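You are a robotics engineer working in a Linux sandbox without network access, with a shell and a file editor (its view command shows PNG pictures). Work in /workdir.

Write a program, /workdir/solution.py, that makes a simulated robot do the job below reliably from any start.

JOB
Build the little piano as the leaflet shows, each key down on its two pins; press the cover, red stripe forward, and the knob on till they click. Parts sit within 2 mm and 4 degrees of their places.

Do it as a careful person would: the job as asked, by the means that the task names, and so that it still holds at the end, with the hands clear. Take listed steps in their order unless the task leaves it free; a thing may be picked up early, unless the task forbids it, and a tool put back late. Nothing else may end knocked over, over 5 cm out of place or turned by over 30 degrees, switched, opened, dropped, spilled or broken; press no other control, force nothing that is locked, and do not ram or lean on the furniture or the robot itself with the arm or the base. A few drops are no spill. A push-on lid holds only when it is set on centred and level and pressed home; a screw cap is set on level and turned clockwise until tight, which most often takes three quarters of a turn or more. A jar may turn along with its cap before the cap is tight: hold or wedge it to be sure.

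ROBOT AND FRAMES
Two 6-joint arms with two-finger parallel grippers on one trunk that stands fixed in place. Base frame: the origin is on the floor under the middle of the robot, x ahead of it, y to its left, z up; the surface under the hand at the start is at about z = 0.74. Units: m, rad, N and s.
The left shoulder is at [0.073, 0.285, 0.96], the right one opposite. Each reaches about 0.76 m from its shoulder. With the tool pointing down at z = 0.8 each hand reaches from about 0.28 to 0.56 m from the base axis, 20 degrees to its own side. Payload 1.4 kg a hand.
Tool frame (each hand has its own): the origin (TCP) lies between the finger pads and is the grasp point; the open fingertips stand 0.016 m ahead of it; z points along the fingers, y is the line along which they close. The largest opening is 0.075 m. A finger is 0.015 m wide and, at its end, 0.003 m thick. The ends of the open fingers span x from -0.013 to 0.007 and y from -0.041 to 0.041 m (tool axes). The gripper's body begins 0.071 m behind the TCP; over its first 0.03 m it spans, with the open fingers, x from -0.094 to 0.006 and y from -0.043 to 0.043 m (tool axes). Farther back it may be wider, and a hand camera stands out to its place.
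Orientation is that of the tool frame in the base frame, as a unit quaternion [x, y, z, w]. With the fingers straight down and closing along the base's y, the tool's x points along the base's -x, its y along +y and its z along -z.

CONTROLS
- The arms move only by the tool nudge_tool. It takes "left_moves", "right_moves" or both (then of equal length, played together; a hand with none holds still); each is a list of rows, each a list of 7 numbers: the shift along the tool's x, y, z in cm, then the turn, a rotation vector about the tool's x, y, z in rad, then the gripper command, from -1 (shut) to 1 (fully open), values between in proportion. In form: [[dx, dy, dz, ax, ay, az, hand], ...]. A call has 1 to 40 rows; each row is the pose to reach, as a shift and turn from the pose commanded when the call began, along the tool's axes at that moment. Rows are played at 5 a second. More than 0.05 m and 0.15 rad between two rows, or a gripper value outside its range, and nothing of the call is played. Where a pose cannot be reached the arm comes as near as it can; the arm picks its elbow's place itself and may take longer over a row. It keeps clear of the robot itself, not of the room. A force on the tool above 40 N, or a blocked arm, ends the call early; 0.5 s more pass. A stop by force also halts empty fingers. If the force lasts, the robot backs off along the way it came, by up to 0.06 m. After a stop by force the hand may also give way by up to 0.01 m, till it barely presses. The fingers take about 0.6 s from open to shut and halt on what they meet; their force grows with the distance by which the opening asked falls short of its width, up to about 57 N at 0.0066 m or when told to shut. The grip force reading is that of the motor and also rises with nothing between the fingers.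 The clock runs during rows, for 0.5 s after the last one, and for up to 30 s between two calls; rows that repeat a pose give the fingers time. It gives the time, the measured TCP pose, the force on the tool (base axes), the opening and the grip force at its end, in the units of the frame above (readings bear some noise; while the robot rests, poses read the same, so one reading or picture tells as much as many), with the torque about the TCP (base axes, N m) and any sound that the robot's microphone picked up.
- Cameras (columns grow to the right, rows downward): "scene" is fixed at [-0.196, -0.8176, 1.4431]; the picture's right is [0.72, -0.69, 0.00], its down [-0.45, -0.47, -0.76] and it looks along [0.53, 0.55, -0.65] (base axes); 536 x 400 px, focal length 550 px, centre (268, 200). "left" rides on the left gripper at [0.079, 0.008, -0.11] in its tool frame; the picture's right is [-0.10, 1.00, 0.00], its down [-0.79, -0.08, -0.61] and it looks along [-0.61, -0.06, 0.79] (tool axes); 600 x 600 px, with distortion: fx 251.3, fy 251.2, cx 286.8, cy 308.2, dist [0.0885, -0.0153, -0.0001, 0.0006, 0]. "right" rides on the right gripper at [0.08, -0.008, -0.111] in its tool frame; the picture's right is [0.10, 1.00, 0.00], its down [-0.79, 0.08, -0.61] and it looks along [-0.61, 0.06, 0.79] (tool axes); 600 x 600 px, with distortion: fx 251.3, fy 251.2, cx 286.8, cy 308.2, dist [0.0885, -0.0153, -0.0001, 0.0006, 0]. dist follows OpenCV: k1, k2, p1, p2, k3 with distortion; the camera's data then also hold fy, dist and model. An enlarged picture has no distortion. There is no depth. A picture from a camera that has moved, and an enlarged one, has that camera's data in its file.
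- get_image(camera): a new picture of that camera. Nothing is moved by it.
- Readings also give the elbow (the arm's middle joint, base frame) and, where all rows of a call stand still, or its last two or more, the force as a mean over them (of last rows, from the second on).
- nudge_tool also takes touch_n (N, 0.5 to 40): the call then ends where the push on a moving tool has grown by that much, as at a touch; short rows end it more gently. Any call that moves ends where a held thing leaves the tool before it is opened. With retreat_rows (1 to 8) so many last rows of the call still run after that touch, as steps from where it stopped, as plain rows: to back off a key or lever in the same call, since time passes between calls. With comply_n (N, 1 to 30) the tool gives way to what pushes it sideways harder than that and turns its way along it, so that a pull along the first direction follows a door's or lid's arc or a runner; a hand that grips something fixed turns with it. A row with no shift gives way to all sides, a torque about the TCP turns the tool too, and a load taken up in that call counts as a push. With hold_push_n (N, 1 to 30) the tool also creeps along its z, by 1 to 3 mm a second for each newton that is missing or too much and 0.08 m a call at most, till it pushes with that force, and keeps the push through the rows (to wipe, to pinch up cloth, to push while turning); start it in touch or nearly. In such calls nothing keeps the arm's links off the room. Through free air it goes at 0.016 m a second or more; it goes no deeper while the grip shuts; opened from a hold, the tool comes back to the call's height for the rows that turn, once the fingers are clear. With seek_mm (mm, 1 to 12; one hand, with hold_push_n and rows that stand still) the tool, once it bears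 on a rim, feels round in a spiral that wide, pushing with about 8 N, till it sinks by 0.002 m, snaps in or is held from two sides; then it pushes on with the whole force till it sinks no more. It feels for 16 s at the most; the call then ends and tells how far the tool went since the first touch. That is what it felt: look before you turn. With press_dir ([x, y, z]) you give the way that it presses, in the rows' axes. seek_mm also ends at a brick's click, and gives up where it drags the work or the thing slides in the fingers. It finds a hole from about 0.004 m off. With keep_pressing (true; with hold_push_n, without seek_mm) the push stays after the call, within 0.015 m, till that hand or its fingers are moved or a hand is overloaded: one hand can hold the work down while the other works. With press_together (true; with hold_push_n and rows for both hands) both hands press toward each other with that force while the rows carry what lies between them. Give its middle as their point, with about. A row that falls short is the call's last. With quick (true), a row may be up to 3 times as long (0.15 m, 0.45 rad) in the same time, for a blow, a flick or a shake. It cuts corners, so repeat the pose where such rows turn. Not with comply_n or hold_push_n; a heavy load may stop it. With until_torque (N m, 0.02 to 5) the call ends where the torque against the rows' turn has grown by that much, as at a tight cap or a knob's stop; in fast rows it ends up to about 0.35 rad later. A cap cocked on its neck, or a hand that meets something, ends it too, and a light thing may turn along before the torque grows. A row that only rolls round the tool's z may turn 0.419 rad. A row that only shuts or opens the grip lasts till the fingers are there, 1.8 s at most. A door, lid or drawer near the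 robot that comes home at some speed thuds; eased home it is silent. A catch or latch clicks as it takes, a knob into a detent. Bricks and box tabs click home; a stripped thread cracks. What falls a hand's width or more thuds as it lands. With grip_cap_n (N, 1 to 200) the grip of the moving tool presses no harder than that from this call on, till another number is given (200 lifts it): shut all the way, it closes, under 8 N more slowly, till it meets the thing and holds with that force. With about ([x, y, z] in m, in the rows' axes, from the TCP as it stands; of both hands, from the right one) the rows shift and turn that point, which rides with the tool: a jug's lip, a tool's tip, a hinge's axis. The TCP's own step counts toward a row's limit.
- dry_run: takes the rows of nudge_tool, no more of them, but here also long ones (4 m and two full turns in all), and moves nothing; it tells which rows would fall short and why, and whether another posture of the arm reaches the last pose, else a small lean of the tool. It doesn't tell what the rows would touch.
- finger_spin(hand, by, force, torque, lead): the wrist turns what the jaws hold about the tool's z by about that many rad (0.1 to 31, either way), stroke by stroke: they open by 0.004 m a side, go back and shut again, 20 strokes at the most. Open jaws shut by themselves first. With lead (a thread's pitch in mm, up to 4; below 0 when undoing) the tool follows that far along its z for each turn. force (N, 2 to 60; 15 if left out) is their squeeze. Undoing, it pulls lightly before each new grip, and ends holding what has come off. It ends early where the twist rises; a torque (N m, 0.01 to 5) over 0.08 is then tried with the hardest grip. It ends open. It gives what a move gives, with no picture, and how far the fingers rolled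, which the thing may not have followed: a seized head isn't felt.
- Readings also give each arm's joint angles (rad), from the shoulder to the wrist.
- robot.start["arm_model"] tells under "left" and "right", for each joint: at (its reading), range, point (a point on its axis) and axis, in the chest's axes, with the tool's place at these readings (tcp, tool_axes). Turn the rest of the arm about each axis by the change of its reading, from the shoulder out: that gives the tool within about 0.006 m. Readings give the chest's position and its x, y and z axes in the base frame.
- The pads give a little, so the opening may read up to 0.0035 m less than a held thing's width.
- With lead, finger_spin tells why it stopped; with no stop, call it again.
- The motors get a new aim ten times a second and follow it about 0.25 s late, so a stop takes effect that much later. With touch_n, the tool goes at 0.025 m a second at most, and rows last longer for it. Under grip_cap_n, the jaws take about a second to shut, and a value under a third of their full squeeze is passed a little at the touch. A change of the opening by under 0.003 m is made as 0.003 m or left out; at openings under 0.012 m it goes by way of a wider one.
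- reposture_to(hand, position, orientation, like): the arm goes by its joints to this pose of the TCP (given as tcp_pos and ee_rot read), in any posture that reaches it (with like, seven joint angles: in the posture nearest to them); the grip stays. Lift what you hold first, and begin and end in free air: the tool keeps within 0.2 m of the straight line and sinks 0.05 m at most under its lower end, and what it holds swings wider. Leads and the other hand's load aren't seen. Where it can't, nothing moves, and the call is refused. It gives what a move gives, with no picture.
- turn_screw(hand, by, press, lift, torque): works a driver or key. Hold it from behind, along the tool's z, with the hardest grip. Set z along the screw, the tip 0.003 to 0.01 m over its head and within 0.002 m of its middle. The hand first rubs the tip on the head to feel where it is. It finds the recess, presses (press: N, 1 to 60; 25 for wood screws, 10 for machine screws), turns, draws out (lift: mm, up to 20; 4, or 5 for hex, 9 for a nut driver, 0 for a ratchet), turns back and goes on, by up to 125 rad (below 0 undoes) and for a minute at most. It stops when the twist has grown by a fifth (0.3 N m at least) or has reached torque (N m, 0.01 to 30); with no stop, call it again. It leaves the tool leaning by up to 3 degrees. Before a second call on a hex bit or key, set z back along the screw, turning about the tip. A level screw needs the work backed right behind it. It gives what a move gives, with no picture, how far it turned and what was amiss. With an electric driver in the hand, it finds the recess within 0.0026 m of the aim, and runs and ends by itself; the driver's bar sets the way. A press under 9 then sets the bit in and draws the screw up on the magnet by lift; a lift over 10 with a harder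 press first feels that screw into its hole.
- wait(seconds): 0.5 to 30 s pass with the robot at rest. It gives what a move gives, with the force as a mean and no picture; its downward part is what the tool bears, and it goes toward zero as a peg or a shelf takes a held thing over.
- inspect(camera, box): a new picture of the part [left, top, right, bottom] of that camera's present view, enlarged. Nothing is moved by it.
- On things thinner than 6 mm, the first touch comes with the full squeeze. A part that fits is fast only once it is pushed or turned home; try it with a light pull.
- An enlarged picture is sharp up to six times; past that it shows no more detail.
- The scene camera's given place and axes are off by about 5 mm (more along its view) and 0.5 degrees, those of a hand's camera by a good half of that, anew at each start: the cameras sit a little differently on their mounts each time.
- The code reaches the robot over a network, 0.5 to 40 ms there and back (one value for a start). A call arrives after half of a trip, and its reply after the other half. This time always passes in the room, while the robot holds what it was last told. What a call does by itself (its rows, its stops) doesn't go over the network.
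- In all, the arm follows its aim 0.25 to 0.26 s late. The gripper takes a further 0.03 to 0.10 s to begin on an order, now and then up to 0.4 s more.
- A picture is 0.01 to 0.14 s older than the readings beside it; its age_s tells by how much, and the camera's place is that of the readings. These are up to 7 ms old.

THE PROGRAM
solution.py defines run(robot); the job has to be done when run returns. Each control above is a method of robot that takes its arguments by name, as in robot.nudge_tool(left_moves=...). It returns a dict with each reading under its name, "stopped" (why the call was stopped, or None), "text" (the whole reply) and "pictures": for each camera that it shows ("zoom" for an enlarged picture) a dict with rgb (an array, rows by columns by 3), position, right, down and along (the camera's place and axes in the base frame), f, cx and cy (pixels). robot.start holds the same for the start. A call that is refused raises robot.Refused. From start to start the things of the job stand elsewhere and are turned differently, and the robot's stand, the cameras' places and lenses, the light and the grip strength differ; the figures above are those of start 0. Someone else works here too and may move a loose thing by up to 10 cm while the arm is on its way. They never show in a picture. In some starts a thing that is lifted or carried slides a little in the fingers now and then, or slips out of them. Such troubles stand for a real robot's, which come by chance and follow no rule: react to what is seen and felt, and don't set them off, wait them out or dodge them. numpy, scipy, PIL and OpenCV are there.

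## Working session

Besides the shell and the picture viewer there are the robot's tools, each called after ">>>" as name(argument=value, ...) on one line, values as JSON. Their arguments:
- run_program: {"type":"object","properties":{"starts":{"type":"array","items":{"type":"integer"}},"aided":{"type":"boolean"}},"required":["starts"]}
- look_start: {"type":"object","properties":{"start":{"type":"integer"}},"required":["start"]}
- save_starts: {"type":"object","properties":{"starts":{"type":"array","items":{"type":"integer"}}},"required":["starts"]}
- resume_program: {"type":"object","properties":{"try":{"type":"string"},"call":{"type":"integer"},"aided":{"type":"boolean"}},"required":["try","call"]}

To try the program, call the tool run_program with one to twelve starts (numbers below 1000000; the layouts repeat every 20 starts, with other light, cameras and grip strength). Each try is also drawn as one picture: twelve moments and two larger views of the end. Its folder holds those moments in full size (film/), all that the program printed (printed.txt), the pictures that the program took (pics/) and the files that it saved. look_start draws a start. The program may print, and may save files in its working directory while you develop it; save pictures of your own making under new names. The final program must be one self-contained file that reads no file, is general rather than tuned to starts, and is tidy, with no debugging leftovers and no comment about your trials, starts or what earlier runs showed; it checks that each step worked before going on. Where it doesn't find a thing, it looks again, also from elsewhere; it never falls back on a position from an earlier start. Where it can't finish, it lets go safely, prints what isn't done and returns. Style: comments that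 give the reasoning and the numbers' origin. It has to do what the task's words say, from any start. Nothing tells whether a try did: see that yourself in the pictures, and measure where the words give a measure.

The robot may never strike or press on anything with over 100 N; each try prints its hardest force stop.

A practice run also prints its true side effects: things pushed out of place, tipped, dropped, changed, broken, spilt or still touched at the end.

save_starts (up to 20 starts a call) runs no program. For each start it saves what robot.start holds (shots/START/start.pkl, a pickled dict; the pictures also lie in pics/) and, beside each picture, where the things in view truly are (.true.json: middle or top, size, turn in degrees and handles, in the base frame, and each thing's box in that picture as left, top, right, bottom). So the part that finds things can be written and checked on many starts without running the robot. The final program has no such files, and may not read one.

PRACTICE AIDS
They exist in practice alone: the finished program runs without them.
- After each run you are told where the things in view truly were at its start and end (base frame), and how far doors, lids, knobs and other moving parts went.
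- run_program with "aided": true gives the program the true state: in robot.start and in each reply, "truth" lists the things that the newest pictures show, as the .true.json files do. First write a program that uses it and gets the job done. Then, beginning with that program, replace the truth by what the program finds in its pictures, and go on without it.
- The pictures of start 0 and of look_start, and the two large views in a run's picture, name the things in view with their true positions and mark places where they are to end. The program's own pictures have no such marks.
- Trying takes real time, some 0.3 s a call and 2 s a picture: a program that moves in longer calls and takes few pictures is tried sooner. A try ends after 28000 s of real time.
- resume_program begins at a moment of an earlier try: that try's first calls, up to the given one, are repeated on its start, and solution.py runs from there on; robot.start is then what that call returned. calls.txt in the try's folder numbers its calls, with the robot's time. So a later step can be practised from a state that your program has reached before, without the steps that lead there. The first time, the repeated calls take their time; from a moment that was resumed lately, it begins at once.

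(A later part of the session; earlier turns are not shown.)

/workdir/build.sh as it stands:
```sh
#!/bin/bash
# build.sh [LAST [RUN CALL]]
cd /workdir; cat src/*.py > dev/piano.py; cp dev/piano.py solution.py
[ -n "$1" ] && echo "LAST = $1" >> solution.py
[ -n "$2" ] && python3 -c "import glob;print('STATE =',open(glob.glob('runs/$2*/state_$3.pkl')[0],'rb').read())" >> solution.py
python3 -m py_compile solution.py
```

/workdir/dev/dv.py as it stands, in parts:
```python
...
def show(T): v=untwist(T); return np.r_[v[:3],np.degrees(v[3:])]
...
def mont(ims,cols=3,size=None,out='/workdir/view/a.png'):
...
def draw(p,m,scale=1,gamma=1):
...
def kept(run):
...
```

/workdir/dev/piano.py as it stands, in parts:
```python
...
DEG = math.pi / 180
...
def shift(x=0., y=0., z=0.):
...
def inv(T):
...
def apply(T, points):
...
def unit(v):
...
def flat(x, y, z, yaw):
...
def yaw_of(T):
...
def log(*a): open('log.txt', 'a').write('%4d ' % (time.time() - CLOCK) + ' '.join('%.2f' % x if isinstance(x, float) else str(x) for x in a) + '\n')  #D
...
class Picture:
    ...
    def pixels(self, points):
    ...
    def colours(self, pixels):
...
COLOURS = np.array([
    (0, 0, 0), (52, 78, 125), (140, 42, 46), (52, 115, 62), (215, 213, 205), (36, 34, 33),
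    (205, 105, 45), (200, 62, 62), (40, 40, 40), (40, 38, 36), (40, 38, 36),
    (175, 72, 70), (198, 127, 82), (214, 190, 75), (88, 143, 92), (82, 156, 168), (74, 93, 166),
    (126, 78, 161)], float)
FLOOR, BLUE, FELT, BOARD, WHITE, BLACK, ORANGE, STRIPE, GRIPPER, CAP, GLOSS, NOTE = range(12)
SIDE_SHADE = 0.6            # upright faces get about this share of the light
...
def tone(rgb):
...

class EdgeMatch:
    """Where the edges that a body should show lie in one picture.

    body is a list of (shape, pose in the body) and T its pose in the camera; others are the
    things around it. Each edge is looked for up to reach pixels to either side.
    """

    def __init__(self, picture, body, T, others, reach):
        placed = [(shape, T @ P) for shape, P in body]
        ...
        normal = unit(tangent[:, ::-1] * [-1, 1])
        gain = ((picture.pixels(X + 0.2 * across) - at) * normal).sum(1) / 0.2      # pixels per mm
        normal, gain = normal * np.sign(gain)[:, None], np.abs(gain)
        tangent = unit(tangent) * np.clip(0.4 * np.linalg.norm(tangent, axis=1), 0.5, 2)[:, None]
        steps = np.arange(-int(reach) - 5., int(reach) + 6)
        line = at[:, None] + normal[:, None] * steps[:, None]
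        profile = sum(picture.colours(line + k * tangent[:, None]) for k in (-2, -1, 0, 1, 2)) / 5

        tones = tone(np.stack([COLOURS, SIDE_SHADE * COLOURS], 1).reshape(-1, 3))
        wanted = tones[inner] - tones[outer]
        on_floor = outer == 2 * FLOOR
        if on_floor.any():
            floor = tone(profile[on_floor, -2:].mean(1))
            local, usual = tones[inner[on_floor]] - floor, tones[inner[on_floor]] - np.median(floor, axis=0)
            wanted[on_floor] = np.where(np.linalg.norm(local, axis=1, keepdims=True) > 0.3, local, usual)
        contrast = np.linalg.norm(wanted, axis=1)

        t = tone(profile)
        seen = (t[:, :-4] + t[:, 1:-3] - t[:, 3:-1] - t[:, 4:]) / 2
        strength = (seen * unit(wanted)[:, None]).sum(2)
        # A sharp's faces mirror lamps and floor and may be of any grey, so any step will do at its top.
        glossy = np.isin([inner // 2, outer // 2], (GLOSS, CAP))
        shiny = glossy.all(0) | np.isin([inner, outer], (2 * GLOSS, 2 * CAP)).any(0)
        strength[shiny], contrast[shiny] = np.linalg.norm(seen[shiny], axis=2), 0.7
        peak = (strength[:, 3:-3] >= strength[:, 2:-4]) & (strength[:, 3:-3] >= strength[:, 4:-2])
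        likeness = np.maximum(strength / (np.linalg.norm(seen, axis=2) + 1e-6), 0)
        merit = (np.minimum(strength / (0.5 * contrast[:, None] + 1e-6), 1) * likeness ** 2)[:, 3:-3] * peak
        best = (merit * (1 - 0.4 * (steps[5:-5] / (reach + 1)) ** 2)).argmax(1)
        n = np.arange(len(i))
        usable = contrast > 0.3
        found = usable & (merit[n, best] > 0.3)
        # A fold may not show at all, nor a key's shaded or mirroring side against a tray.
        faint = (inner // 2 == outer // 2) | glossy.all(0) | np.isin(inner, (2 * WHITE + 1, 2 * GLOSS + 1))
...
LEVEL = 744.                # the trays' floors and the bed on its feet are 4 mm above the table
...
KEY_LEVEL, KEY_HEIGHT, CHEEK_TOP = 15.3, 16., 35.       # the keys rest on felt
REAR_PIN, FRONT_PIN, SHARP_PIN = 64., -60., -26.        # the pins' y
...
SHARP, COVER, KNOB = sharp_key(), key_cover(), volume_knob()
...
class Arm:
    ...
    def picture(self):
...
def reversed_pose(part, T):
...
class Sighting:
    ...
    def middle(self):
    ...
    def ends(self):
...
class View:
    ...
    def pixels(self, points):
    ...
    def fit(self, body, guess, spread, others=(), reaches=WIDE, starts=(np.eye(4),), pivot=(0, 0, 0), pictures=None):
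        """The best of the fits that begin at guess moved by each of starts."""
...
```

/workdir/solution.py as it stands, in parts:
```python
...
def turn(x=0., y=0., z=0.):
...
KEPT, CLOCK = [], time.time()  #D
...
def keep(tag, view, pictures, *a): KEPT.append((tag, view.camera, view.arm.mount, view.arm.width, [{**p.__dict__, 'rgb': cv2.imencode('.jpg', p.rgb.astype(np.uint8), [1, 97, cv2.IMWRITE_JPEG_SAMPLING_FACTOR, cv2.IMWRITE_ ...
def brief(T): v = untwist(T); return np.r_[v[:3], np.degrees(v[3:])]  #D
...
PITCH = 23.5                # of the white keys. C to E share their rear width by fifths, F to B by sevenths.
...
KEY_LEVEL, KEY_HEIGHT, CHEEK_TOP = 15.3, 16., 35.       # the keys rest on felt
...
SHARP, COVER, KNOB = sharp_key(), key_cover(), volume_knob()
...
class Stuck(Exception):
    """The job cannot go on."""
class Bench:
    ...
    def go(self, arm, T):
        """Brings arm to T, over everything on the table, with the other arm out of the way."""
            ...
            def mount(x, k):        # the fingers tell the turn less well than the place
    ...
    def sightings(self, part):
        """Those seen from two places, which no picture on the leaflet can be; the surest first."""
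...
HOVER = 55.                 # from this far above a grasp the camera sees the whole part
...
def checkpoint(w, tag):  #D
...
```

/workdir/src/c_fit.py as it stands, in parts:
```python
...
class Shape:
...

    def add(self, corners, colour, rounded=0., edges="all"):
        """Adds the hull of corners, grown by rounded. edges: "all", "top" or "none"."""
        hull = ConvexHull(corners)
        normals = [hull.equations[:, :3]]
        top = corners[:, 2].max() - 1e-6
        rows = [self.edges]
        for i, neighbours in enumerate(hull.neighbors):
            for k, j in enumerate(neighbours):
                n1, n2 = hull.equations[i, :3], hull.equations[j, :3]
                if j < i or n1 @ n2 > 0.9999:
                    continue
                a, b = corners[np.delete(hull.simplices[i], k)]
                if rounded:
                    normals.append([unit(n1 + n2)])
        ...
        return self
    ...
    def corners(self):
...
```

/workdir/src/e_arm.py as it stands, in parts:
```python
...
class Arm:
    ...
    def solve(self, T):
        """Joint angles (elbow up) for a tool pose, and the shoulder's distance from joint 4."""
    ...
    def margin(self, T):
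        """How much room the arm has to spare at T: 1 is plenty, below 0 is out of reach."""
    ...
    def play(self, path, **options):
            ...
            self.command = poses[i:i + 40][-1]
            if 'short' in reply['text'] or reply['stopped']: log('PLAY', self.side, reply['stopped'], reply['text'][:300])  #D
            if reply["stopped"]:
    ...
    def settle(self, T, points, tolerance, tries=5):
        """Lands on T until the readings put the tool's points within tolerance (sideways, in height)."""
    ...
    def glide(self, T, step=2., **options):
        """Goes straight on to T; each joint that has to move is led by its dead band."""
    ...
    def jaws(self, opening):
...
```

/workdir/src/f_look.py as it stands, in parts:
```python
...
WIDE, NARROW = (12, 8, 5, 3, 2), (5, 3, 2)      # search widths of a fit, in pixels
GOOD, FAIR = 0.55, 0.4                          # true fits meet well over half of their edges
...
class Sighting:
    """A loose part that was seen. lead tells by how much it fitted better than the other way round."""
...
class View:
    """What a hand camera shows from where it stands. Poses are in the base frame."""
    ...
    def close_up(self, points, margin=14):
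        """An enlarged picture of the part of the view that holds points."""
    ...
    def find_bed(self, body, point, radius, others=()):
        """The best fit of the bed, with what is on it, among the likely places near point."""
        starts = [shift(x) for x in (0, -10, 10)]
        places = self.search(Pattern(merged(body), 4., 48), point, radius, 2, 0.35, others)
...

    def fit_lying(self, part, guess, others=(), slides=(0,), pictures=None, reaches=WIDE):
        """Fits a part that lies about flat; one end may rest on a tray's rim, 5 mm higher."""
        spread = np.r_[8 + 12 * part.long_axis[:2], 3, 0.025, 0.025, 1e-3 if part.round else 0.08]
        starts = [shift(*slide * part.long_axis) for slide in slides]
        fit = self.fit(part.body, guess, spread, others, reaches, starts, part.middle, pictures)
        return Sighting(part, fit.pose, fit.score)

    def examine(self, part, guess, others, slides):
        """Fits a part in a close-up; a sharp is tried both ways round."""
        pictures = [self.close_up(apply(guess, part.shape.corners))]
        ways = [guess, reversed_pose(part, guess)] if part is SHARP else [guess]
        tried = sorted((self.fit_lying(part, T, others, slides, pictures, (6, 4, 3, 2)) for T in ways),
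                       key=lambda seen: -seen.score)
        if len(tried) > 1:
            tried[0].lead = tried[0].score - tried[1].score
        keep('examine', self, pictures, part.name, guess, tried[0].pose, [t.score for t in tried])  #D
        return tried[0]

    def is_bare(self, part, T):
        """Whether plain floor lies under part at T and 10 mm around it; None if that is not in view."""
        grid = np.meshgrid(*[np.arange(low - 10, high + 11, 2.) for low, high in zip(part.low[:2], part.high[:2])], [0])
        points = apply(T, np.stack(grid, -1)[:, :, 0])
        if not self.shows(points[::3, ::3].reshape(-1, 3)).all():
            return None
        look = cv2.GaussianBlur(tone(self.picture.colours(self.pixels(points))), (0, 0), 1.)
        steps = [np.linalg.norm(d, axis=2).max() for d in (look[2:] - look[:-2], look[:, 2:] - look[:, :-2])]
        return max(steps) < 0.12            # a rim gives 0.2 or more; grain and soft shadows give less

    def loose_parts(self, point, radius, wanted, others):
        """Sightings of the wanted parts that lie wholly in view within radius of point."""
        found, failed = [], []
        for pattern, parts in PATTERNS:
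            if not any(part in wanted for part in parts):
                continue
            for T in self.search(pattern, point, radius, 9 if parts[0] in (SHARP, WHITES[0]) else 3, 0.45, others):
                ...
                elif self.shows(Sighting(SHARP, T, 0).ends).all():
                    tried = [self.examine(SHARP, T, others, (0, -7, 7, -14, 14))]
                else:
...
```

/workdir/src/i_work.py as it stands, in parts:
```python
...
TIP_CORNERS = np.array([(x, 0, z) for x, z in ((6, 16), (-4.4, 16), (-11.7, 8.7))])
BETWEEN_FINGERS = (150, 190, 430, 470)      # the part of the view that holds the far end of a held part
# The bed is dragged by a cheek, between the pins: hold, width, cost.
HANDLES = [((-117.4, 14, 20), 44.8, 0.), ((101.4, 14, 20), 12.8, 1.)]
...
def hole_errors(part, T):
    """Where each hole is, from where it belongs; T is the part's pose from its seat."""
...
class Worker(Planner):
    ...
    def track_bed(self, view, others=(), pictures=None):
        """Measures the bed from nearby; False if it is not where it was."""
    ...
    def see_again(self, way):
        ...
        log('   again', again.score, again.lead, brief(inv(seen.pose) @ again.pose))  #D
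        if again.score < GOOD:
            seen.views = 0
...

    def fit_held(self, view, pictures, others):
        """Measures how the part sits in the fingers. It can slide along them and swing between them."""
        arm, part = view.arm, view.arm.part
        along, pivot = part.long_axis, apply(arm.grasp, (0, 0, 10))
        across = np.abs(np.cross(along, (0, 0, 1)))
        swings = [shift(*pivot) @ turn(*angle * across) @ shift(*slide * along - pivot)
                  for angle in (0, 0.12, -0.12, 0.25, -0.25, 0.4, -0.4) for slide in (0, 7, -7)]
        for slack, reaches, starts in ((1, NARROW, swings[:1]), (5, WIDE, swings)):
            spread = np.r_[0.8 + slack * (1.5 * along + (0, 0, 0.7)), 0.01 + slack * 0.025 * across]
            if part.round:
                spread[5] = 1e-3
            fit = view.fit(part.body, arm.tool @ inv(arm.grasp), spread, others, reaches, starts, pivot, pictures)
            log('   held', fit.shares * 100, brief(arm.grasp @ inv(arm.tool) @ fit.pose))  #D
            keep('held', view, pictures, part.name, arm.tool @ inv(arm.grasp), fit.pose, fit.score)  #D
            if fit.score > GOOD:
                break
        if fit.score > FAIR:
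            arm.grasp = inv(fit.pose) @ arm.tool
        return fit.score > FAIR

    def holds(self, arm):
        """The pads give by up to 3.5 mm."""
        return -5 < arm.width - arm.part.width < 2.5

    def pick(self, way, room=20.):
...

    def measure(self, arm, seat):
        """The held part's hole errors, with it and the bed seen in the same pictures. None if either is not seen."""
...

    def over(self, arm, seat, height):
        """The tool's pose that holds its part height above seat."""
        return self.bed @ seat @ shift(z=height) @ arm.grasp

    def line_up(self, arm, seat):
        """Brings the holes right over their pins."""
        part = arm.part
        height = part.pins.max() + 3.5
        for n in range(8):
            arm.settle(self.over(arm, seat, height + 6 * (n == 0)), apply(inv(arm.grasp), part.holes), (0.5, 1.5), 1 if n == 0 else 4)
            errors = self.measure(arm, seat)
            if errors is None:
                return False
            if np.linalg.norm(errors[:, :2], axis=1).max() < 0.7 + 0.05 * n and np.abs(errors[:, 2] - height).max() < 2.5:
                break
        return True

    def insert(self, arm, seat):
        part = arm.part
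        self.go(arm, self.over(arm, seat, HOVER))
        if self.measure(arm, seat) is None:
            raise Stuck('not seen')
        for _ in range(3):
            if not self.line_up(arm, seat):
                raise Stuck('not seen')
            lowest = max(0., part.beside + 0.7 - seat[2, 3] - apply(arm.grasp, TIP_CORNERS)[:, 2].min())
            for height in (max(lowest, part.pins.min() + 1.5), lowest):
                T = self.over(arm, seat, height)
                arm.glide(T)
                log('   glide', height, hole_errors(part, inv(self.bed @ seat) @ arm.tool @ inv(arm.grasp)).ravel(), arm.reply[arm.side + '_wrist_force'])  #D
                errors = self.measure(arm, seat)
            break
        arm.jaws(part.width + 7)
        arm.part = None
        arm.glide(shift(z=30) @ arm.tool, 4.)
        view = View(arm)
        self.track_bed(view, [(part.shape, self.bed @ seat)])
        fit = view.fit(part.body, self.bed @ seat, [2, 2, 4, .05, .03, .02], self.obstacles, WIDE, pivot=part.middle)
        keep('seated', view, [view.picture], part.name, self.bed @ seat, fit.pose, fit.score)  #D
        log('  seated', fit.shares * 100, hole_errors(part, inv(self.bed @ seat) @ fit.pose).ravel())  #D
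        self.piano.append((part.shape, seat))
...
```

View /workdir/view/a.png

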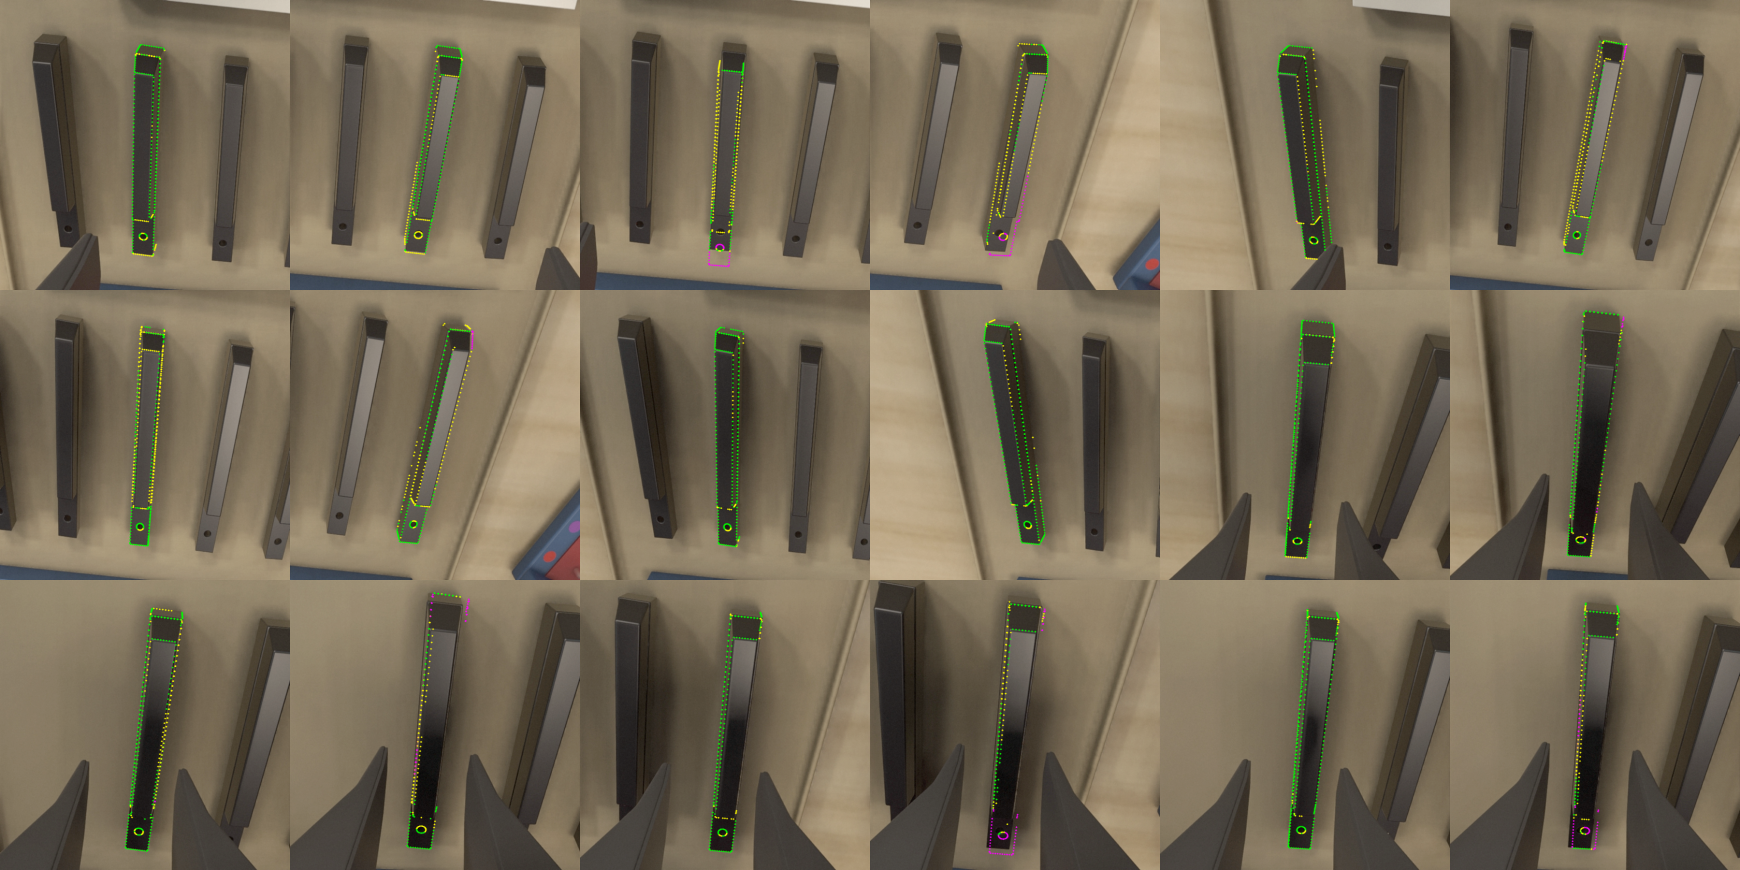

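```bash
cd /workdir; python3 - <<'E'
def sub(f,a,b,n=1):
    s=open(f).read(); assert a in s,(f,a); open(f,'w').write(s.replace(a,b,n))
f='src/c_fit.py'
s=open(f).read(); i=s.index("        tones = tone(np.stack"); j=s.index("        peak = (strength")
s=s[:i]+'''        tones, t = tone(np.stack([COLOURS, SIDE_SHADE * COLOURS], 1).reshape(-1, 3)), tone(profile)
        wanted = tones[inner] - tones[outer]
        glossy = np.isin([inner // 2, outer // 2], (GLOSS, CAP))
        on_floor = outer == 2 * FLOOR
        if on_floor.any():
            floor = t[:, -2:].mean(1)
            floor[np.linalg.norm(tones[inner] - floor, axis=1) < 0.3] = np.median(floor[on_floor], axis=0)
            wanted[on_floor] = (tones[inner] - floor)[on_floor]
            # A sharp's faces mirror lamps and floor and may be of any grey: its outline is where
            # the floor's colour ends.
            outline = on_floor & glossy[0]
            unlike = np.linalg.norm((t - floor[:, None])[outline], axis=2, keepdims=True)
            t[outline], wanted[outline] = CLIP * np.tanh(unlike / CLIP) * [1, 0, 0], (CLIP, 0, 0)
        contrast = np.linalg.norm(wanted, axis=1)

        seen = (t[:, :-4] + t[:, 1:-3] - t[:, 3:-1] - t[:, 4:]) / 2
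        strength = (seen * unit(wanted)[:, None]).sum(2)
        # Any step will do at its other edges, but they lie so close that the search has to be narrow.
        shiny = (glossy.all(0) | np.isin([inner, outer], (2 * GLOSS, 2 * CAP)).any(0)) & ~on_floor
        strength[shiny], contrast[shiny] = np.linalg.norm(seen[shiny], axis=2), 0.7 * (reach < NEAR * picture.scale ** 0.7)
'''+s[j:]
s=s.replace("class EdgeMatch:","CLIP, NEAR = 0.4, 3.5\nclass EdgeMatch:")
open(f,'w').write(s)
E
./build.sh; cd dev; cat > t24.py <<'E'
from dv import *
import piano
def flatten(T,part): m=apply(T,part.middle); return flat(m[0],m[1],LEVEL,yaw_of(T))@shift(-part.middle[0],-part.middle[1])
D=[]
for run in ('019','020','021'):
    for tag,v,P,*a in kept(run):
        if tag!='examine' or a[0]!='sharp' or a[3][0]<0.5: continue
        T=a[1]; yaw=90 if run=='019' and abs(apply(T,SHARP.middle)[1]+233)<9 else -90
        if np.cos(yaw_of(T)-yaw*DEG)<0: T=reversed_pose(SHARP,T)
        D.append((run,v,P,T))
def trial(sz,st,reaches=(6,4,3,2),slides=(0,-7,7,-14,14),verbose=False):
  res=[];ims=[]
  for run,v,P,T in D:
        row=[v.fit(SHARP.body,flatten(G,SHARP),[8,20,sz,st,st,.08],(),reaches,[shift(y=s) for s in slides],SHARP.middle,P) for G in (T,reversed_pose(SHARP,T))]
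        if verbose: print(run,np.array([f.score for f in row]),row[0].shares,show(inv(flatten(row[0].pose,SHARP))@row[0].pose)[2:5],apply(row[0].pose,SHARP.middle)[:2].round(1))
        res.append([f.score for f in row]); ims.append(draw(P[0],row[0].matches[0],gamma=.7))
  res=np.array(res); print(np.percentile(res[:,0],[0,5,10,25,50]),np.percentile(res[:,0]-res[:,1],[0,5,10,25,50])); return ims
if __name__=='__main__':
  for piano.CLIP,piano.NEAR in ((.4,3.5),(.4,0),(.6,3.5),(.32,3.5)):
    print(piano.CLIP,piano.NEAR,end=' '); trial(2,.012)
  piano.CLIP,piano.NEAR=.4,3.5
  mont(trial(2,.012,(8,6,4,3,2))[-18:],6,290)
E
time python3 t24.py
```

```text
0.4 3.5 [0.51 0.58 0.6  0.73 0.8 ] [0.01 0.06 0.09 0.14 0.2 ]
0.4 0 [0.47 0.51 0.56 0.68 0.84] [-0.21 -0.08 -0.03  0.03  0.13]
0.6 3.5 [0.49 0.56 0.59 0.69 0.79] [-0.    0.02  0.04  0.13  0.2 ]
0.32 3.5 [0.56 0.6  0.63 0.71 0.8 ] [-0.08  0.02  0.09  0.14  0.21]
[0.56 0.58 0.65 0.73 0.8 ] [0.02 0.04 0.05 0.14 0.22]
real	0m42.811s
user	0m42.607s
sys	0m0.328s
```

View /workdir/view/a.png

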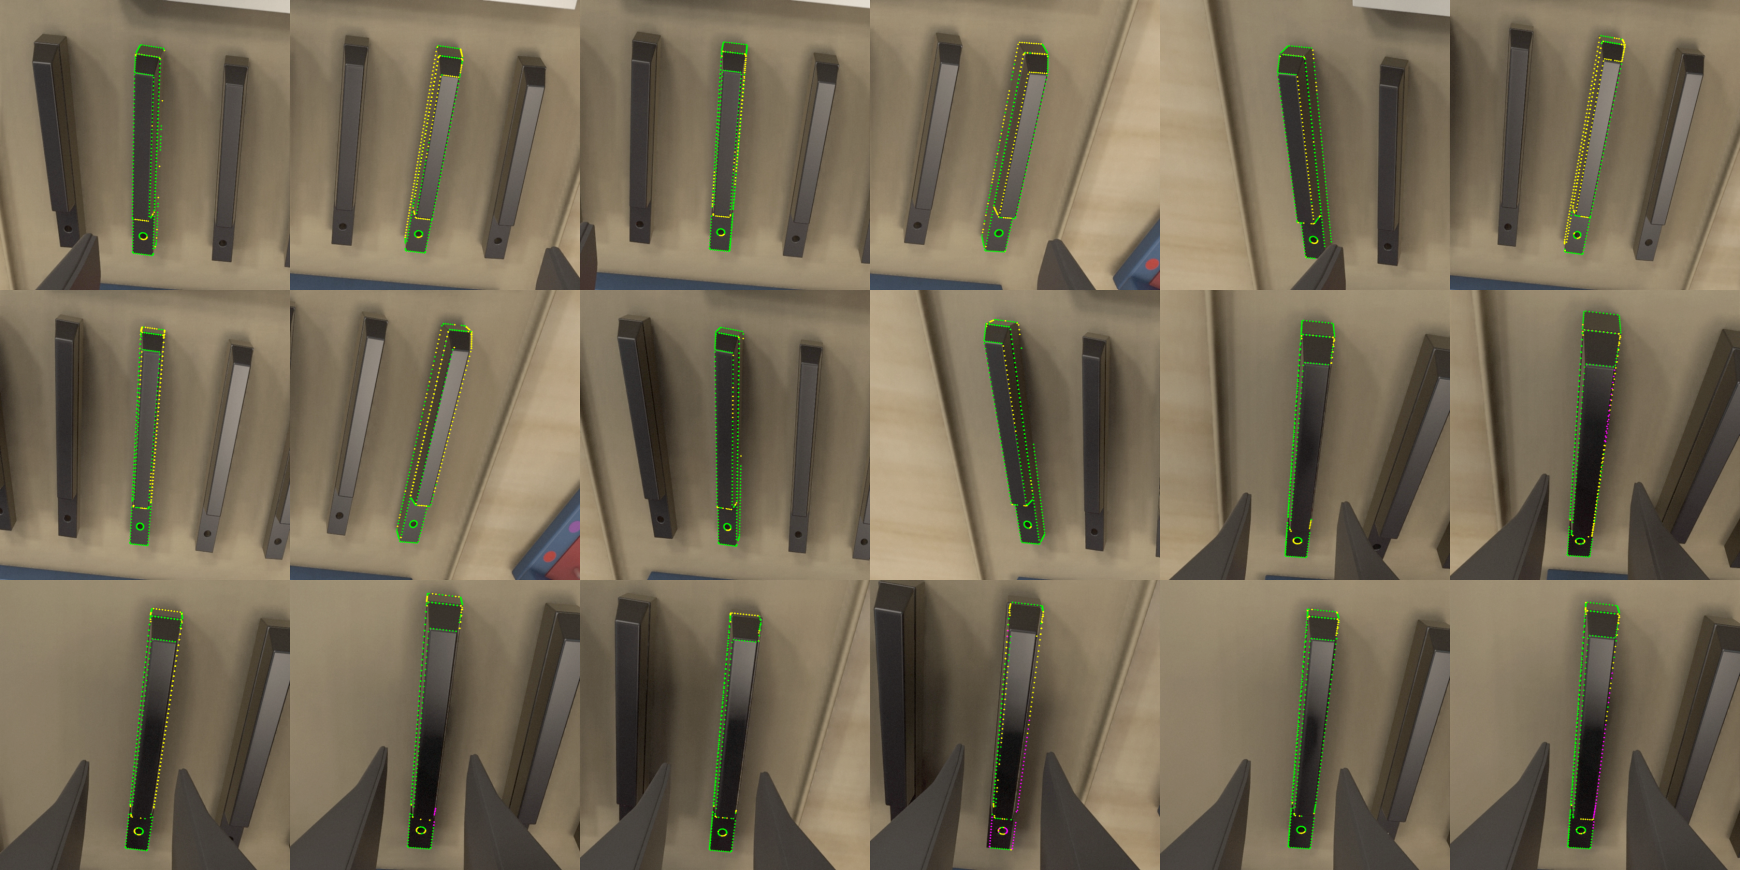

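```bash
cd /workdir/dev; cat > t25.py <<'E'
from t24 import *
def hole(p,seen,span=3):
    x,y=np.meshgrid(np.arange(-9,9.1,.5),np.arange(-12,12.1,.5))
    patch=p.colours(p.pixels(apply(seen,np.dstack([x,y+REAR_PIN,KEY_HEIGHT+0*x])))).mean(2)
    look=cv2.GaussianBlur(np.log(patch+12),(0,0),1.5)
    around=np.min([np.roll(look,d,(0,1)) for d in ((7,0),(-7,0),(0,7),(0,-7),(5,5),(5,-5),(-5,5),(-5,-5))],axis=0)
    return (around-look)[(abs(x)<2.6)&(abs(y)<4.1)].max()
R=[]
for run,v,P,T in D:
    row=[v.fit(SHARP.body,flatten(G,SHARP),[8,20,2,.012,.012,.08],(),(8,6,4,3,2),[shift(y=s) for s in (0,-9,9)],SHARP.middle,P) for G in (T,reversed_pose(SHARP,T))]
    R.append([f.score for f in row]+[hole(P[0],f.seen) for f in row]+[P[0].scale])
R=np.array(R); print(np.array2string(R.T,max_line_width=250))
E
python3 t25.py
```

```text
[[ 0.81  0.57  0.87  0.68  0.8   0.81  0.8   0.8   0.77  0.8   0.69  0.83  0.71  0.83  0.8   0.79  0.81  0.79  0.69  0.78  0.7   0.84  0.62  0.72  0.58  0.84  0.88  0.89  0.83  0.83  0.8   0.9   0.57  0.81  0.8 ]
 [ 0.42  0.54  0.49  0.42  0.61  0.65  0.48  0.71  0.63  0.63  0.28  0.68  0.56  0.61  0.67  0.67  0.66  0.44  0.37  0.44  0.49  0.54  0.57  0.66  0.57  0.75  0.59  0.56  0.37  0.49  0.43  0.57  0.48  0.57  0.42]
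 [ 0.86  1.39  0.73  0.86  1.16  0.99  0.69  1.16  0.83  0.74  0.95  0.8   0.77  0.58  1.09  0.97  0.49  0.54  0.59  0.57  0.55  0.48  0.73  0.62  0.56  0.47  0.49  0.4   0.28  0.21  0.2   0.18  0.22  0.29  0.25]
 [-0.03  0.    0.02  0.02 -0.03  0.01 -0.06  0.02  0.01  0.01 -0.03  0.01  0.02  0.   -0.1  -0.1  -0.01  0.03 -0.17 -0.01 -0.   -0.   -0.21 -0.02 -0.06  0.   -0.09  0.01  0.01  0.01 -0.05  0.01 -0.1   0.01 -0.14]
 [ 5.06  5.17  4.99  5.37  3.21  3.22  3.16  4.29  3.96  5.31  5.    4.8   5.27  4.84  4.41  4.41  5.04  5.25  5.35  5.3   5.48  5.22  4.21  4.12  4.32  4.03  4.04  3.36  3.17  3.34  3.08  3.34  3.07  3.34  3.1 ]]
```

```bash
cd /workdir; python3 - <<'E'
def sub(f,a,b,n=1):
    s=open(f).read(); assert a in s,(f,a); open(f,'w').write(s.replace(a,b,n))
def between(f,a,b,new):
    s=open(f).read(); i=s.index(a); j=s.index(b,i); open(f,'w').write(s[:i]+new+s[j:])
f='src/c_fit.py'
sub(f,"CLIP, NEAR = 0.4, 3.5\n","")
sub(f,"CLIP * np.tanh(unlike / CLIP) * [1, 0, 0], (CLIP, 0, 0)","np.tanh(unlike / 0.4) * [0.4, 0, 0], (0.4, 0, 0)")
sub(f,"reach < NEAR *","reach < 3.5 *")
f='src/f_look.py'
between(f,"    def fit_lying","    def is_bare",'''    def fit_lying(self, part, guess, others=(), slides=(0,), pictures=None, reaches=WIDE):
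        """Fits a part that lies about flat. A sharp's edges tell little of its height and tilt."""
        height, tilt = (2, 0.012) if part is SHARP else (3, 0.025)
        spread = np.r_[8 + 12 * part.long_axis[:2], height, tilt, tilt, 1e-3 if part.round else 0.08]
        starts = [shift(*slide * part.long_axis) for slide in slides]
        fit = self.fit(part.body, guess, spread, others, reaches, starts, part.middle, pictures)
        return Sighting(part, fit.pose, fit.score)

    def hole_darkness(self, picture, T):
        """How much darker than all around it a sharp at T is at its rear hole (log of brightness).

        A hole gives 0.15 or more, the other end less than 0.05.
        """
        x, y = np.meshgrid(np.arange(-9, 9.1, 0.5), np.arange(-12, 12.1, 0.5))
        points = apply(inv(self.camera) @ T, np.dstack([x, y + REAR_PIN, KEY_HEIGHT + 0 * x]))
        look = cv2.GaussianBlur(np.log(picture.colours(picture.pixels(points)).mean(2) + 12), (0, 0), 1.5)
        ring = [(round(7 * math.cos(a)), round(7 * math.sin(a))) for a in np.arange(8) * 45 * DEG]
        around = np.min([np.roll(look, step, (0, 1)) for step in ring], axis=0)
        return max(0., (around - look)[(np.abs(x) < 2.6) & (np.abs(y) < 4.1)].max())

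    def examine(self, part, guess, others, slides):
        """Fits a part in a close-up. A sharp is tried both ways round; its hole shows its rear."""
        pictures = [self.close_up(apply(guess, part.shape.corners))]
        ways = [guess, reversed_pose(part, guess)] if part is SHARP else [guess]
        tried = [self.fit_lying(part, T, others, slides, pictures, (8, 6, 4, 3, 2)) for T in ways]
        seen = tried[0]
        if part is SHARP:
            merits = [self.hole_darkness(pictures[0], way.pose) + 0.3 * way.score for way in tried]
            seen = tried[np.argmax(merits)]
            seen.lead = np.ptp(merits)
        keep('examine', self, pictures, part.name, guess, seen.pose, [seen.score, seen.lead])  #D
        return seen

''')
sub(f,"(0, -7, 7, -14, 14)","(0, -10, 10)")
f='src/e_arm.py'
sub(f,'''            if 'short' in''','''            KEPT.append(('tau', self.side, self.q.copy(), self.solve(self.command)[0], [], reply[self.side + '_wrist_force'], reply[self.side + '_moment']))  #D
            if 'short' in''')
f='src/i_work.py'
between(f,"    def fit_held","    def holds",'''    def fit_held(self, view, pictures, others):
        """Measures how the part sits in the fingers. It can slide along them and swing between them."""
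        arm, part = view.arm, view.arm.part
        along, pivot = part.long_axis, apply(arm.grasp, (0, 0, 10))
        across = np.abs(np.cross(along, (0, 0, 1)))
        swings = [shift(*pivot) @ turn(*angle * across) @ shift(*slide * along - pivot)
                  for angle in (0, 0.12, -0.12, 0.25, -0.25, 0.4, -0.4) for slide in (0, 7, -7)]
        fits = []
        for slack, reaches, starts in ((1, WIDE[1:], swings[:1]), (5, WIDE, swings)):
            spread = np.r_[0.6 + slack * (1.5 * along + (0, 0, 0.5)), 0.01 + slack ** 2 * 0.007 * across]
            if part.round:
                spread[5] = 1e-3
            fit = view.fit(part.body, arm.tool @ inv(arm.grasp), spread, others, reaches, starts, pivot, pictures)
            fits.append((fit.score - 0.02 * slack, fit))
            log('   held', fit.shares * 100, brief(arm.grasp @ inv(arm.tool) @ fit.pose))  #D
            keep('held', view, pictures, part.name, arm.tool @ inv(arm.grasp), fit.pose, fit.score)  #D
            if fit.score > 0.7:
                break
        fit = max(fits, key=lambda option: option[0])[1]
        if fit.score > FAIR:
            arm.grasp = inv(fit.pose) @ arm.tool
        return fit.score > FAIR

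''')
between(f,"    def measure","    def add(",'''    def over(self, arm, seat, height):
        """The tool's pose that holds its part height above seat."""
        return self.bed @ seat @ shift(z=height) @ arm.grasp

    def hover(self, arm, seat):
        """Where the held part is looked at. A sharp shows best over the white of E and F."""
        T = self.over(arm, seat, HOVER - 10)
        if arm.part is SHARP:
            eye = apply(arm.grasp, arm.mount[:3, 3])
            front = SHARP.low[1] + (SHARP.low[1] - eye[1]) * (HOVER - 10 - KEY_HEIGHT) / eye[2]
            backed = self.over(arm, shift(-PITCH, -54 - front, KEY_LEVEL), HOVER - 10)
            if arm.margin(backed) > 0:
                return backed
        return T

    def measure(self, arm, seat, refit=True):
        """The held part's hole errors, with it and the bed seen in the same pictures. None if either is not seen."""
        view = View(arm)
        pictures = [view.picture, view.close_up(apply(arm.tool @ inv(arm.grasp), arm.part.shape.corners[arm.part.shape.corners[:, 1] > -45]))]
        if not self.track_bed(view, arm.load, pictures):
            return None
        if refit and not self.fit_held(view, pictures[arm.part is SHARP:], () if arm.part is SHARP else self.obstacles):
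            return None
        errors = hole_errors(arm.part, inv(self.bed @ seat) @ arm.tool @ inv(arm.grasp))
        log('  holes', errors.ravel())  #D
        return errors

    def line_up(self, arm, seat):
        """Brings the holes right over their pins."""
        part = arm.part
        height = part.pins.max() + 4
        for n in range(8):
            arm.settle(self.over(arm, seat, height), apply(inv(arm.grasp), part.holes), (0.5 + 2 * (n == 0), 1.5), 4)
            errors = self.measure(arm, seat, part is not SHARP)
            if errors is None:
                return False
            if np.linalg.norm(errors[:, :2], axis=1).max() < 0.7 + 0.05 * n and np.abs(errors[:, 2] - height).max() < 2.5:
                break
        return True

    def insert(self, arm, seat):
        part = arm.part
        self.go(arm, self.hover(arm, seat))
        if self.measure(arm, seat) is None:
            raise Stuck('not seen')
        for _ in range(3):
            if not self.line_up(arm, seat):
                raise Stuck('not seen')
            if part in (KNOB, COVER): checkpoint(self, 'lined up'); raise Stuck('lined')  #D
            lowest = max(0., part.beside + 0.7 - seat[2, 3] - apply(arm.grasp, TIP_CORNERS)[:, 2].min())
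            arm.glide(self.over(arm, seat, lowest))
            log('   glide', lowest, hole_errors(part, inv(self.bed @ seat) @ arm.tool @ inv(arm.grasp)).ravel(), arm.reply[arm.side + '_wrist_force'])  #D
            errors = self.measure(arm, seat, False)
            errors = self.measure(arm, seat)
            break
        arm.jaws(part.width + 7)
        arm.part = None
        arm.glide(shift(z=30) @ arm.tool, 4.)
        view = View(arm)
        self.track_bed(view, [(part.shape, self.bed @ seat)])
        pictures = [view.close_up(apply(self.bed @ seat, part.shape.corners))]
        fit = view.fit(part.body, self.bed @ seat, [1, 1, 4, .05, .02, .01], self.obstacles, WIDE, pivot=part.middle, pictures=pictures)
        keep('seated', view, pictures, part.name, self.bed @ seat, fit.pose, fit.score)  #D
        log('  seated', fit.shares * 100, hole_errors(part, inv(self.bed @ seat) @ fit.pose).ravel())  #D
        self.piano.append((part.shape, seat))
        return True

''')
sub(f,"BETWEEN_FINGERS = (150, 190, 430, 470)      # the part of the view that holds the far end of a held part\n","")
sub(f,"if again.score < GOOD:","if again.score < FAIR:")
sub('dev/dv.py',"        P=[]\n","        if tag=='tau': continue\n        P=[]\n")
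E
./build.sh 15 021 391; cat >> solution.py <<'E'
_r = restore
def restore(*a):
    w = _r(*a)
    for s in w.sightings(SHARP):
        m = s.middle; s.pose = flat(m[0], m[1], LEVEL, -90 * DEG) @ shift(0, -SHARP.middle[1])
    return w
E
```

```text
(no output)
```

>>> resume_program(try="021_start8", call=391)

```text
start 8: the program ran to its end; ended at 876 s after 232 calls; force stops 0; side effects: kbd knob is still touched; picture: runs/024_start8/film.png
truly, at the start (base frame, m): key bed middle [0.405, 0.003, 0.765], turned -17.0 degrees; c note key middle [0.32, 0.288, 0.752], turned -1.0 degrees; sharp key middle [0.417, -0.207, 0.758], turned -87.0 degrees; d note key middle [0.528, 0.288, 0.752], turned 1.0 degrees; sharp key middle [0.418, -0.253, 0.758], turned -90.0 degrees; e note key middle [0.268, 0.288, 0.752], turned 1.0 degrees; f note key middle [0.424, 0.288, 0.752], turned 2.0 degrees; sharp key middle [0.418, -0.299, 0.758], turned -89.0 degrees; g note key middle [0.372, 0.288, 0.752], turned 0.0 degrees; sharp key middle [0.419, -0.345, 0.758], turned -91.0 degrees; a note key middle [0.476, 0.288, 0.752], turned -1.0 degrees; sharp key middle [0.419, -0.391, 0.758], turned -88.0 degrees; b note key middle [0.27, -0.281, 0.752], turned 180.0 degrees; top c note key middle [0.322, -0.28, 0.752], turned -178.0 degrees; key cover middle [0.531, -0.298, 0.754], turned -89.0 degrees; volume knob middle [0.398, 0.413, 0.753], turned -90.0 degrees
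truly, at the end (base frame, m): key bed middle [0.356, 0.0, 0.765], turned -89.0 degrees; c note key middle [0.348, 0.066, 0.767], turned -89.0 degrees; sharp key middle [0.376, -0.039, 0.773], turned -89.0 degrees; d note key middle [0.349, 0.043, 0.767], turned -89.0 degrees; sharp key middle [0.374, 0.066, 0.784], turned -91.0 degrees; e note key middle [0.349, 0.019, 0.767], turned -89.0 degrees; f note key middle [0.35, -0.005, 0.767], turned -89.0 degrees; sharp key middle [0.376, -0.066, 0.773], turned -89.0 degrees; g note key middle [0.35, -0.028, 0.767], turned -89.0 degrees; sharp key middle [0.374, -0.013, 0.773], turned -89.0 degrees; a note key middle [0.351, -0.051, 0.767], turned -89.0 degrees; sharp key middle [0.374, 0.029, 0.773], turned -89.0 degrees; b note key middle [0.351, -0.075, 0.767], turned -89.0 degrees; top c note key middle [0.352, -0.099, 0.767], turned -89.0 degrees; key cover middle [0.531, -0.298, 0.754], turned -89.0 degrees; volume knob middle [0.332, 0.102, 0.808], turned -108.0 degrees
lined
```

```bash
cd /workdir; cat runs/024*/log.txt | grep -v "land\|   bed \[[6-9]" | cut -c1-150
```

```text
   0 CHECKPOINT 391 sharp
   0 pick sharp right back0 pitch10 slant0 cost0.3
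   2    again 0.87 0.43 [-1.6 -1.3 -2.5 -0.7 -0.7 -0.2]
   4    again 0.79 0.37 [ 0.2 -0.2 -0.5  0.1 -0.  -0.2]
   5    at pick [-0.2 -0.4  0.5]
   6    width 11.50 [   0.    11.    26.2 -122.   122.    10.8]
  10    held [88.2 65.8] [ 0.1 -0.4  0.5 -0.4 -0.1  0.3]
  11    held [82.7 85.6] [-0.1 -1.4 11.9 -9.   0.3  0. ]
  11   holes [ 48.5 -30.5  49.4  50.5 -29.3  64.2]
  22   holes [ 1.   1.8 26.4  0.6  1.8 25.2]
  33   holes [-1.   1.5 26.  -0.6  1.5 25.7]
  45   holes [ 0.5  1.7 26.2  0.7  1.7 25.8]
  55   holes [ 0.3 -1.4 20.6  0.5 -1.4 20.9]
  65   holes [ 0.6 -1.3 21.1  0.3 -1.3 20.9]
  76   holes [-0.  -1.1 20.4 -0.1 -1.1 20.5]
  86   holes [ 0.7 -0.8 21.6  0.4 -0.8 21.8]
  95   holes [ 1.2  1.1 28.1  1.3  1.1 27.9]
  96    glide 17.69 [-1.5 -1.2 27.7 -1.5 -1.2 26.9] [-2.2, -2.0, 6.4]
  98   holes [ 1.   1.2 28.1  0.6  1.2 27.3]
  99    held [74.7  0.7] [ 0.6  0.  -0.9  0.5  0.2 -0. ]
 100    held [82.8 82.7] [ 0.3  4.1 -4.6 -5.  -0.2  0.6]
 100   holes [ 0.6  5.2 17.9  1.1  5.4 24.9]
 104   seated [35.  43.2] [-2.8  0.4  0.  -2.9  0.4 -2. ]
 104 CHECKPOINT 464 sharp
 104 pick sharp right back0 pitch0 slant0 cost0.0
 107    again 0.86 0.49 [-1.6  0.6 -1.2 -1.3 -1.   2.1]
 109    again 0.62 0.23 [ 0.  -0.  -0.8  0.  -0.2 -0.1]
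 110    at pick [ 0.3 -0.5 -1. ]
 111    width 11.50 [   0.    14.3   25.  -127.2  127.2    0.1]
 116    held [77.6 70.7] [ 0.   0.3 -0.   0.1 -0.1  0. ]
 116   holes [ 18.4 -22.5  52.4  20.4 -22.4  50.6]
 118   holes [ 0.9  1.6 24.2  0.4  1.6 24.1]
 121   holes [-0.5  0.1 25.3 -0.4  0.1 24.8]
 122    glide 7.71 [-0.1  0.2  7.7 -0.2  0.2  7.7] [0.6, -0.2, 1.1]
 124   holes [0.1 0.4 8.  0.  0.4 7.9]
 126    held [47.3 84.3] [-0.3 -0.3  0.1 -0.5 -1.2  0.3]
 126    held [80.6 88.1] [  0.5  -2.9   7.7 -18.1  -0.2   1. ]
 126   holes [-0.5 -5.7 -4.2  1.  -1.3 23.6]
 130   seated [77.2 76.8] [ 1.2 -0.2  0.5  1.4 -0.2  2.1]
 130 CHECKPOINT 495 sharp
 130 pick sharp right back0 pitch0 slant0 cost0.0
 133    again 0.85 0.47 [-3.3  0.  -1.5 -1.2 -0.8 -1. ]
 136    again 0.86 0.33 [ 0.6 -0.7 -0.3 -0.1 -0.3 -0.3]
 136    at pick [-0.7 -0.7 -0.8]
 137    width 11.50 [   0.    13.4   25.2 -127.3  127.3    0. ]
 142    held [87.3 73.1] [ 0.   0.1 -0.4 -0.1  0.   0.1]
 142   holes [-20.9 -18.6  50.2 -19.5 -18.5  49.1]
 145   holes [ 0.7  0.3 24.8  0.5  0.3 25. ]
 152   holes [ 0.8 -0.3 24.8  0.7 -0.3 24.8]
 156   holes [ 0.3 -0.3 24.4  0.4 -0.3 24.1]
 158    glide 7.13 [0.1 0.  7.6 0.  0.  7.1] [0.1, -0.2, 0.4]
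 159   holes [0.4 0.  7.6 0.5 0.  7.3]
 161    held [59.7 81.8] [ 0.6  0.3  0.   0.4 -0.2  0.2]
 162    held [82.2 80.2] [  0.2  -4.2   5.4 -15.7  -0.4   0.5]
 162   holes [ 0.1 -6.4 -4.3  0.9 -3.2 19.6]
 165   seated [81.  65.9] [-1.5  0.9 -0.6 -1.4  0.9 -2.4]
 165 CHECKPOINT 533 sharp
 166 pick sharp right back0 pitch0 slant0 cost0.0
 168    again 0.84 0.27 [-3.2  1.  -1.8 -1.  -0.7  3.1]
 169    again 0.63 0.31 [-0.9  3.3 -5.1  0.9  0.6  0.1]
 170    at pick [-1.2 -0.6 -0.6]
 171    width 11.50 [   0.    12.9   25.4  127.1 -127.1    0.3]
 176    held [80.6 74. ] [-0.  -3.2  4.  -1.1 -0.2 -0.2]
 176   holes [-49.2 -23.4  52.5 -47.6 -23.4  53. ]
 180   holes [ 1.1 -0.1 25.3  0.8 -0.1 24.9]
 186   holes [-0.4  0.1 23.5 -0.3  0.1 23.5]
 187    glide 11.09 [-0.4 -0.2 11.1 -0.4 -0.2 11.1] [-0.3, 0.4, 1.0]
 189   holes [-0.   0.  11.4 -0.   0.  11.4]
 191    held [66.9 57.5] [-0.4 -1.2  2.2 -0.9  0.7 -0.1]
 191    held [74.5 89.2] [  0.4  -1.7   6.3 -16.7  -0.1   1. ]
 191   holes [-0.8 -4.4 -0.8  0.8 -0.6 25. ]
 195   seated [70.5 76.5] [ 0.9 -0.   0.6  0.9 -0.   2.1]
 195 CHECKPOINT 566 sharp
 195 pick sharp right back0 pitch0 slant0 cost0.0
 197    again 0.85 0.39 [-2.8  1.8 -2.3 -0.9 -0.4  1.1]
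 199    again 0.81 0.33 [ 0.8 -0.3 -0.1 -0.3 -0.5 -0.3]
 200    at pick [-0.2 -1.5 -0.4]
 201    width 11.50 [   0.    13.8   25.5  127.3 -127.3    0. ]
 207    held [83.2 76.9] [ 0.1 -0.3 -0.   0.   0.1  0.4]
 207   holes [-76.9 -19.9  52.8 -74.9 -19.9  51.1]
 210   holes [-0.4  0.4 27.  -0.8  0.4 26.6]
 217   holes [ 0.4 -0.4 25.3  0.1 -0.4 25.4]
 219    glide 7.14 [0.2 0.7 7.  0.1 0.7 7.1] [-0.4, 0.3, 2.1]
 220   holes [0.1 0.5 7.1 0.  0.5 7.4]
 222    held [67.2 75.4] [ 0.9 -0.4  0.3 -0.4 -0.1  0.4]
 223    held [73.4 78.3] [  0.4   4.6   7.8 -22.5  -0.3   0.6]
 223   holes [0.5 0.2 7.  1.1 0.2 7.7]
 228   seated [78.8 77.8] [ 0.8 -0.   0.5  1.1 -0.   2.1]
 228 CHECKPOINT 600 knob
 228 pick knob left back0 pitch0 slant0 cost0.0
 231    again 0.85 1.00 [ 3.7 -3.1  2.2 -0.3  0.7 -0. ]
 233    again 0.74 1.00 [-1.1  0.2  1.9 -0.1  0.2  0. ]
 233    at pick [-1.8  1.1  0.4]
 234    width 21.10 [   0.    -1.2   22.4  127.  -127.     0.6]
 239    held [62.7 90.7] [0.4 0.1 0.6 0.4 0.  0. ]
 241    held [66.  91.4] [0.4 0.1 0.7 0.9 0.1 0. ]
 241   holes [-1.5 -1.1 39.4]
 245    held [67.1 93.8] [-0.  -0.   0.1  0.3  0.   0. ]
 246    held [69.3 93.6] [-0.  -0.1  0.2  0.5  0.1  0. ]
 246   holes [-1.2  0.2 15.3]
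 251    held [69.3 93.9] [-0.  -0.   0.   0.1  0.   0. ]
 252    held [70.7 93.5] [-0.  -0.   0.1  0.2  0.1  0. ]
 252   holes [-0.2  0.  15.4]
 252 CHECKPOINT 623 lined up
```

```bash
cd /workdir/dev; cat > t26.py <<'E'
from dv import *
K=[k for k in kept('024') if k[0]=='held' and k[3]=='sharp']; ims=[]
for i in (0,1,4,7,10,13,5,6):
    tag,v,P,name,guess,T,sc=K[i]; p=P[-1]
    im=draw(p,EdgeMatch(p,SHARP.body,inv(v.camera)@T,v.hand,5),gamma=.6); cv2.putText(im,'%d %.2f'%(i,sc),(5,40),0,1.2,(0,0,255),2); ims.append(im[:,120:-120])
mont(ims,4,400)
E
python3 t26.py
```

```text
(no output)
```

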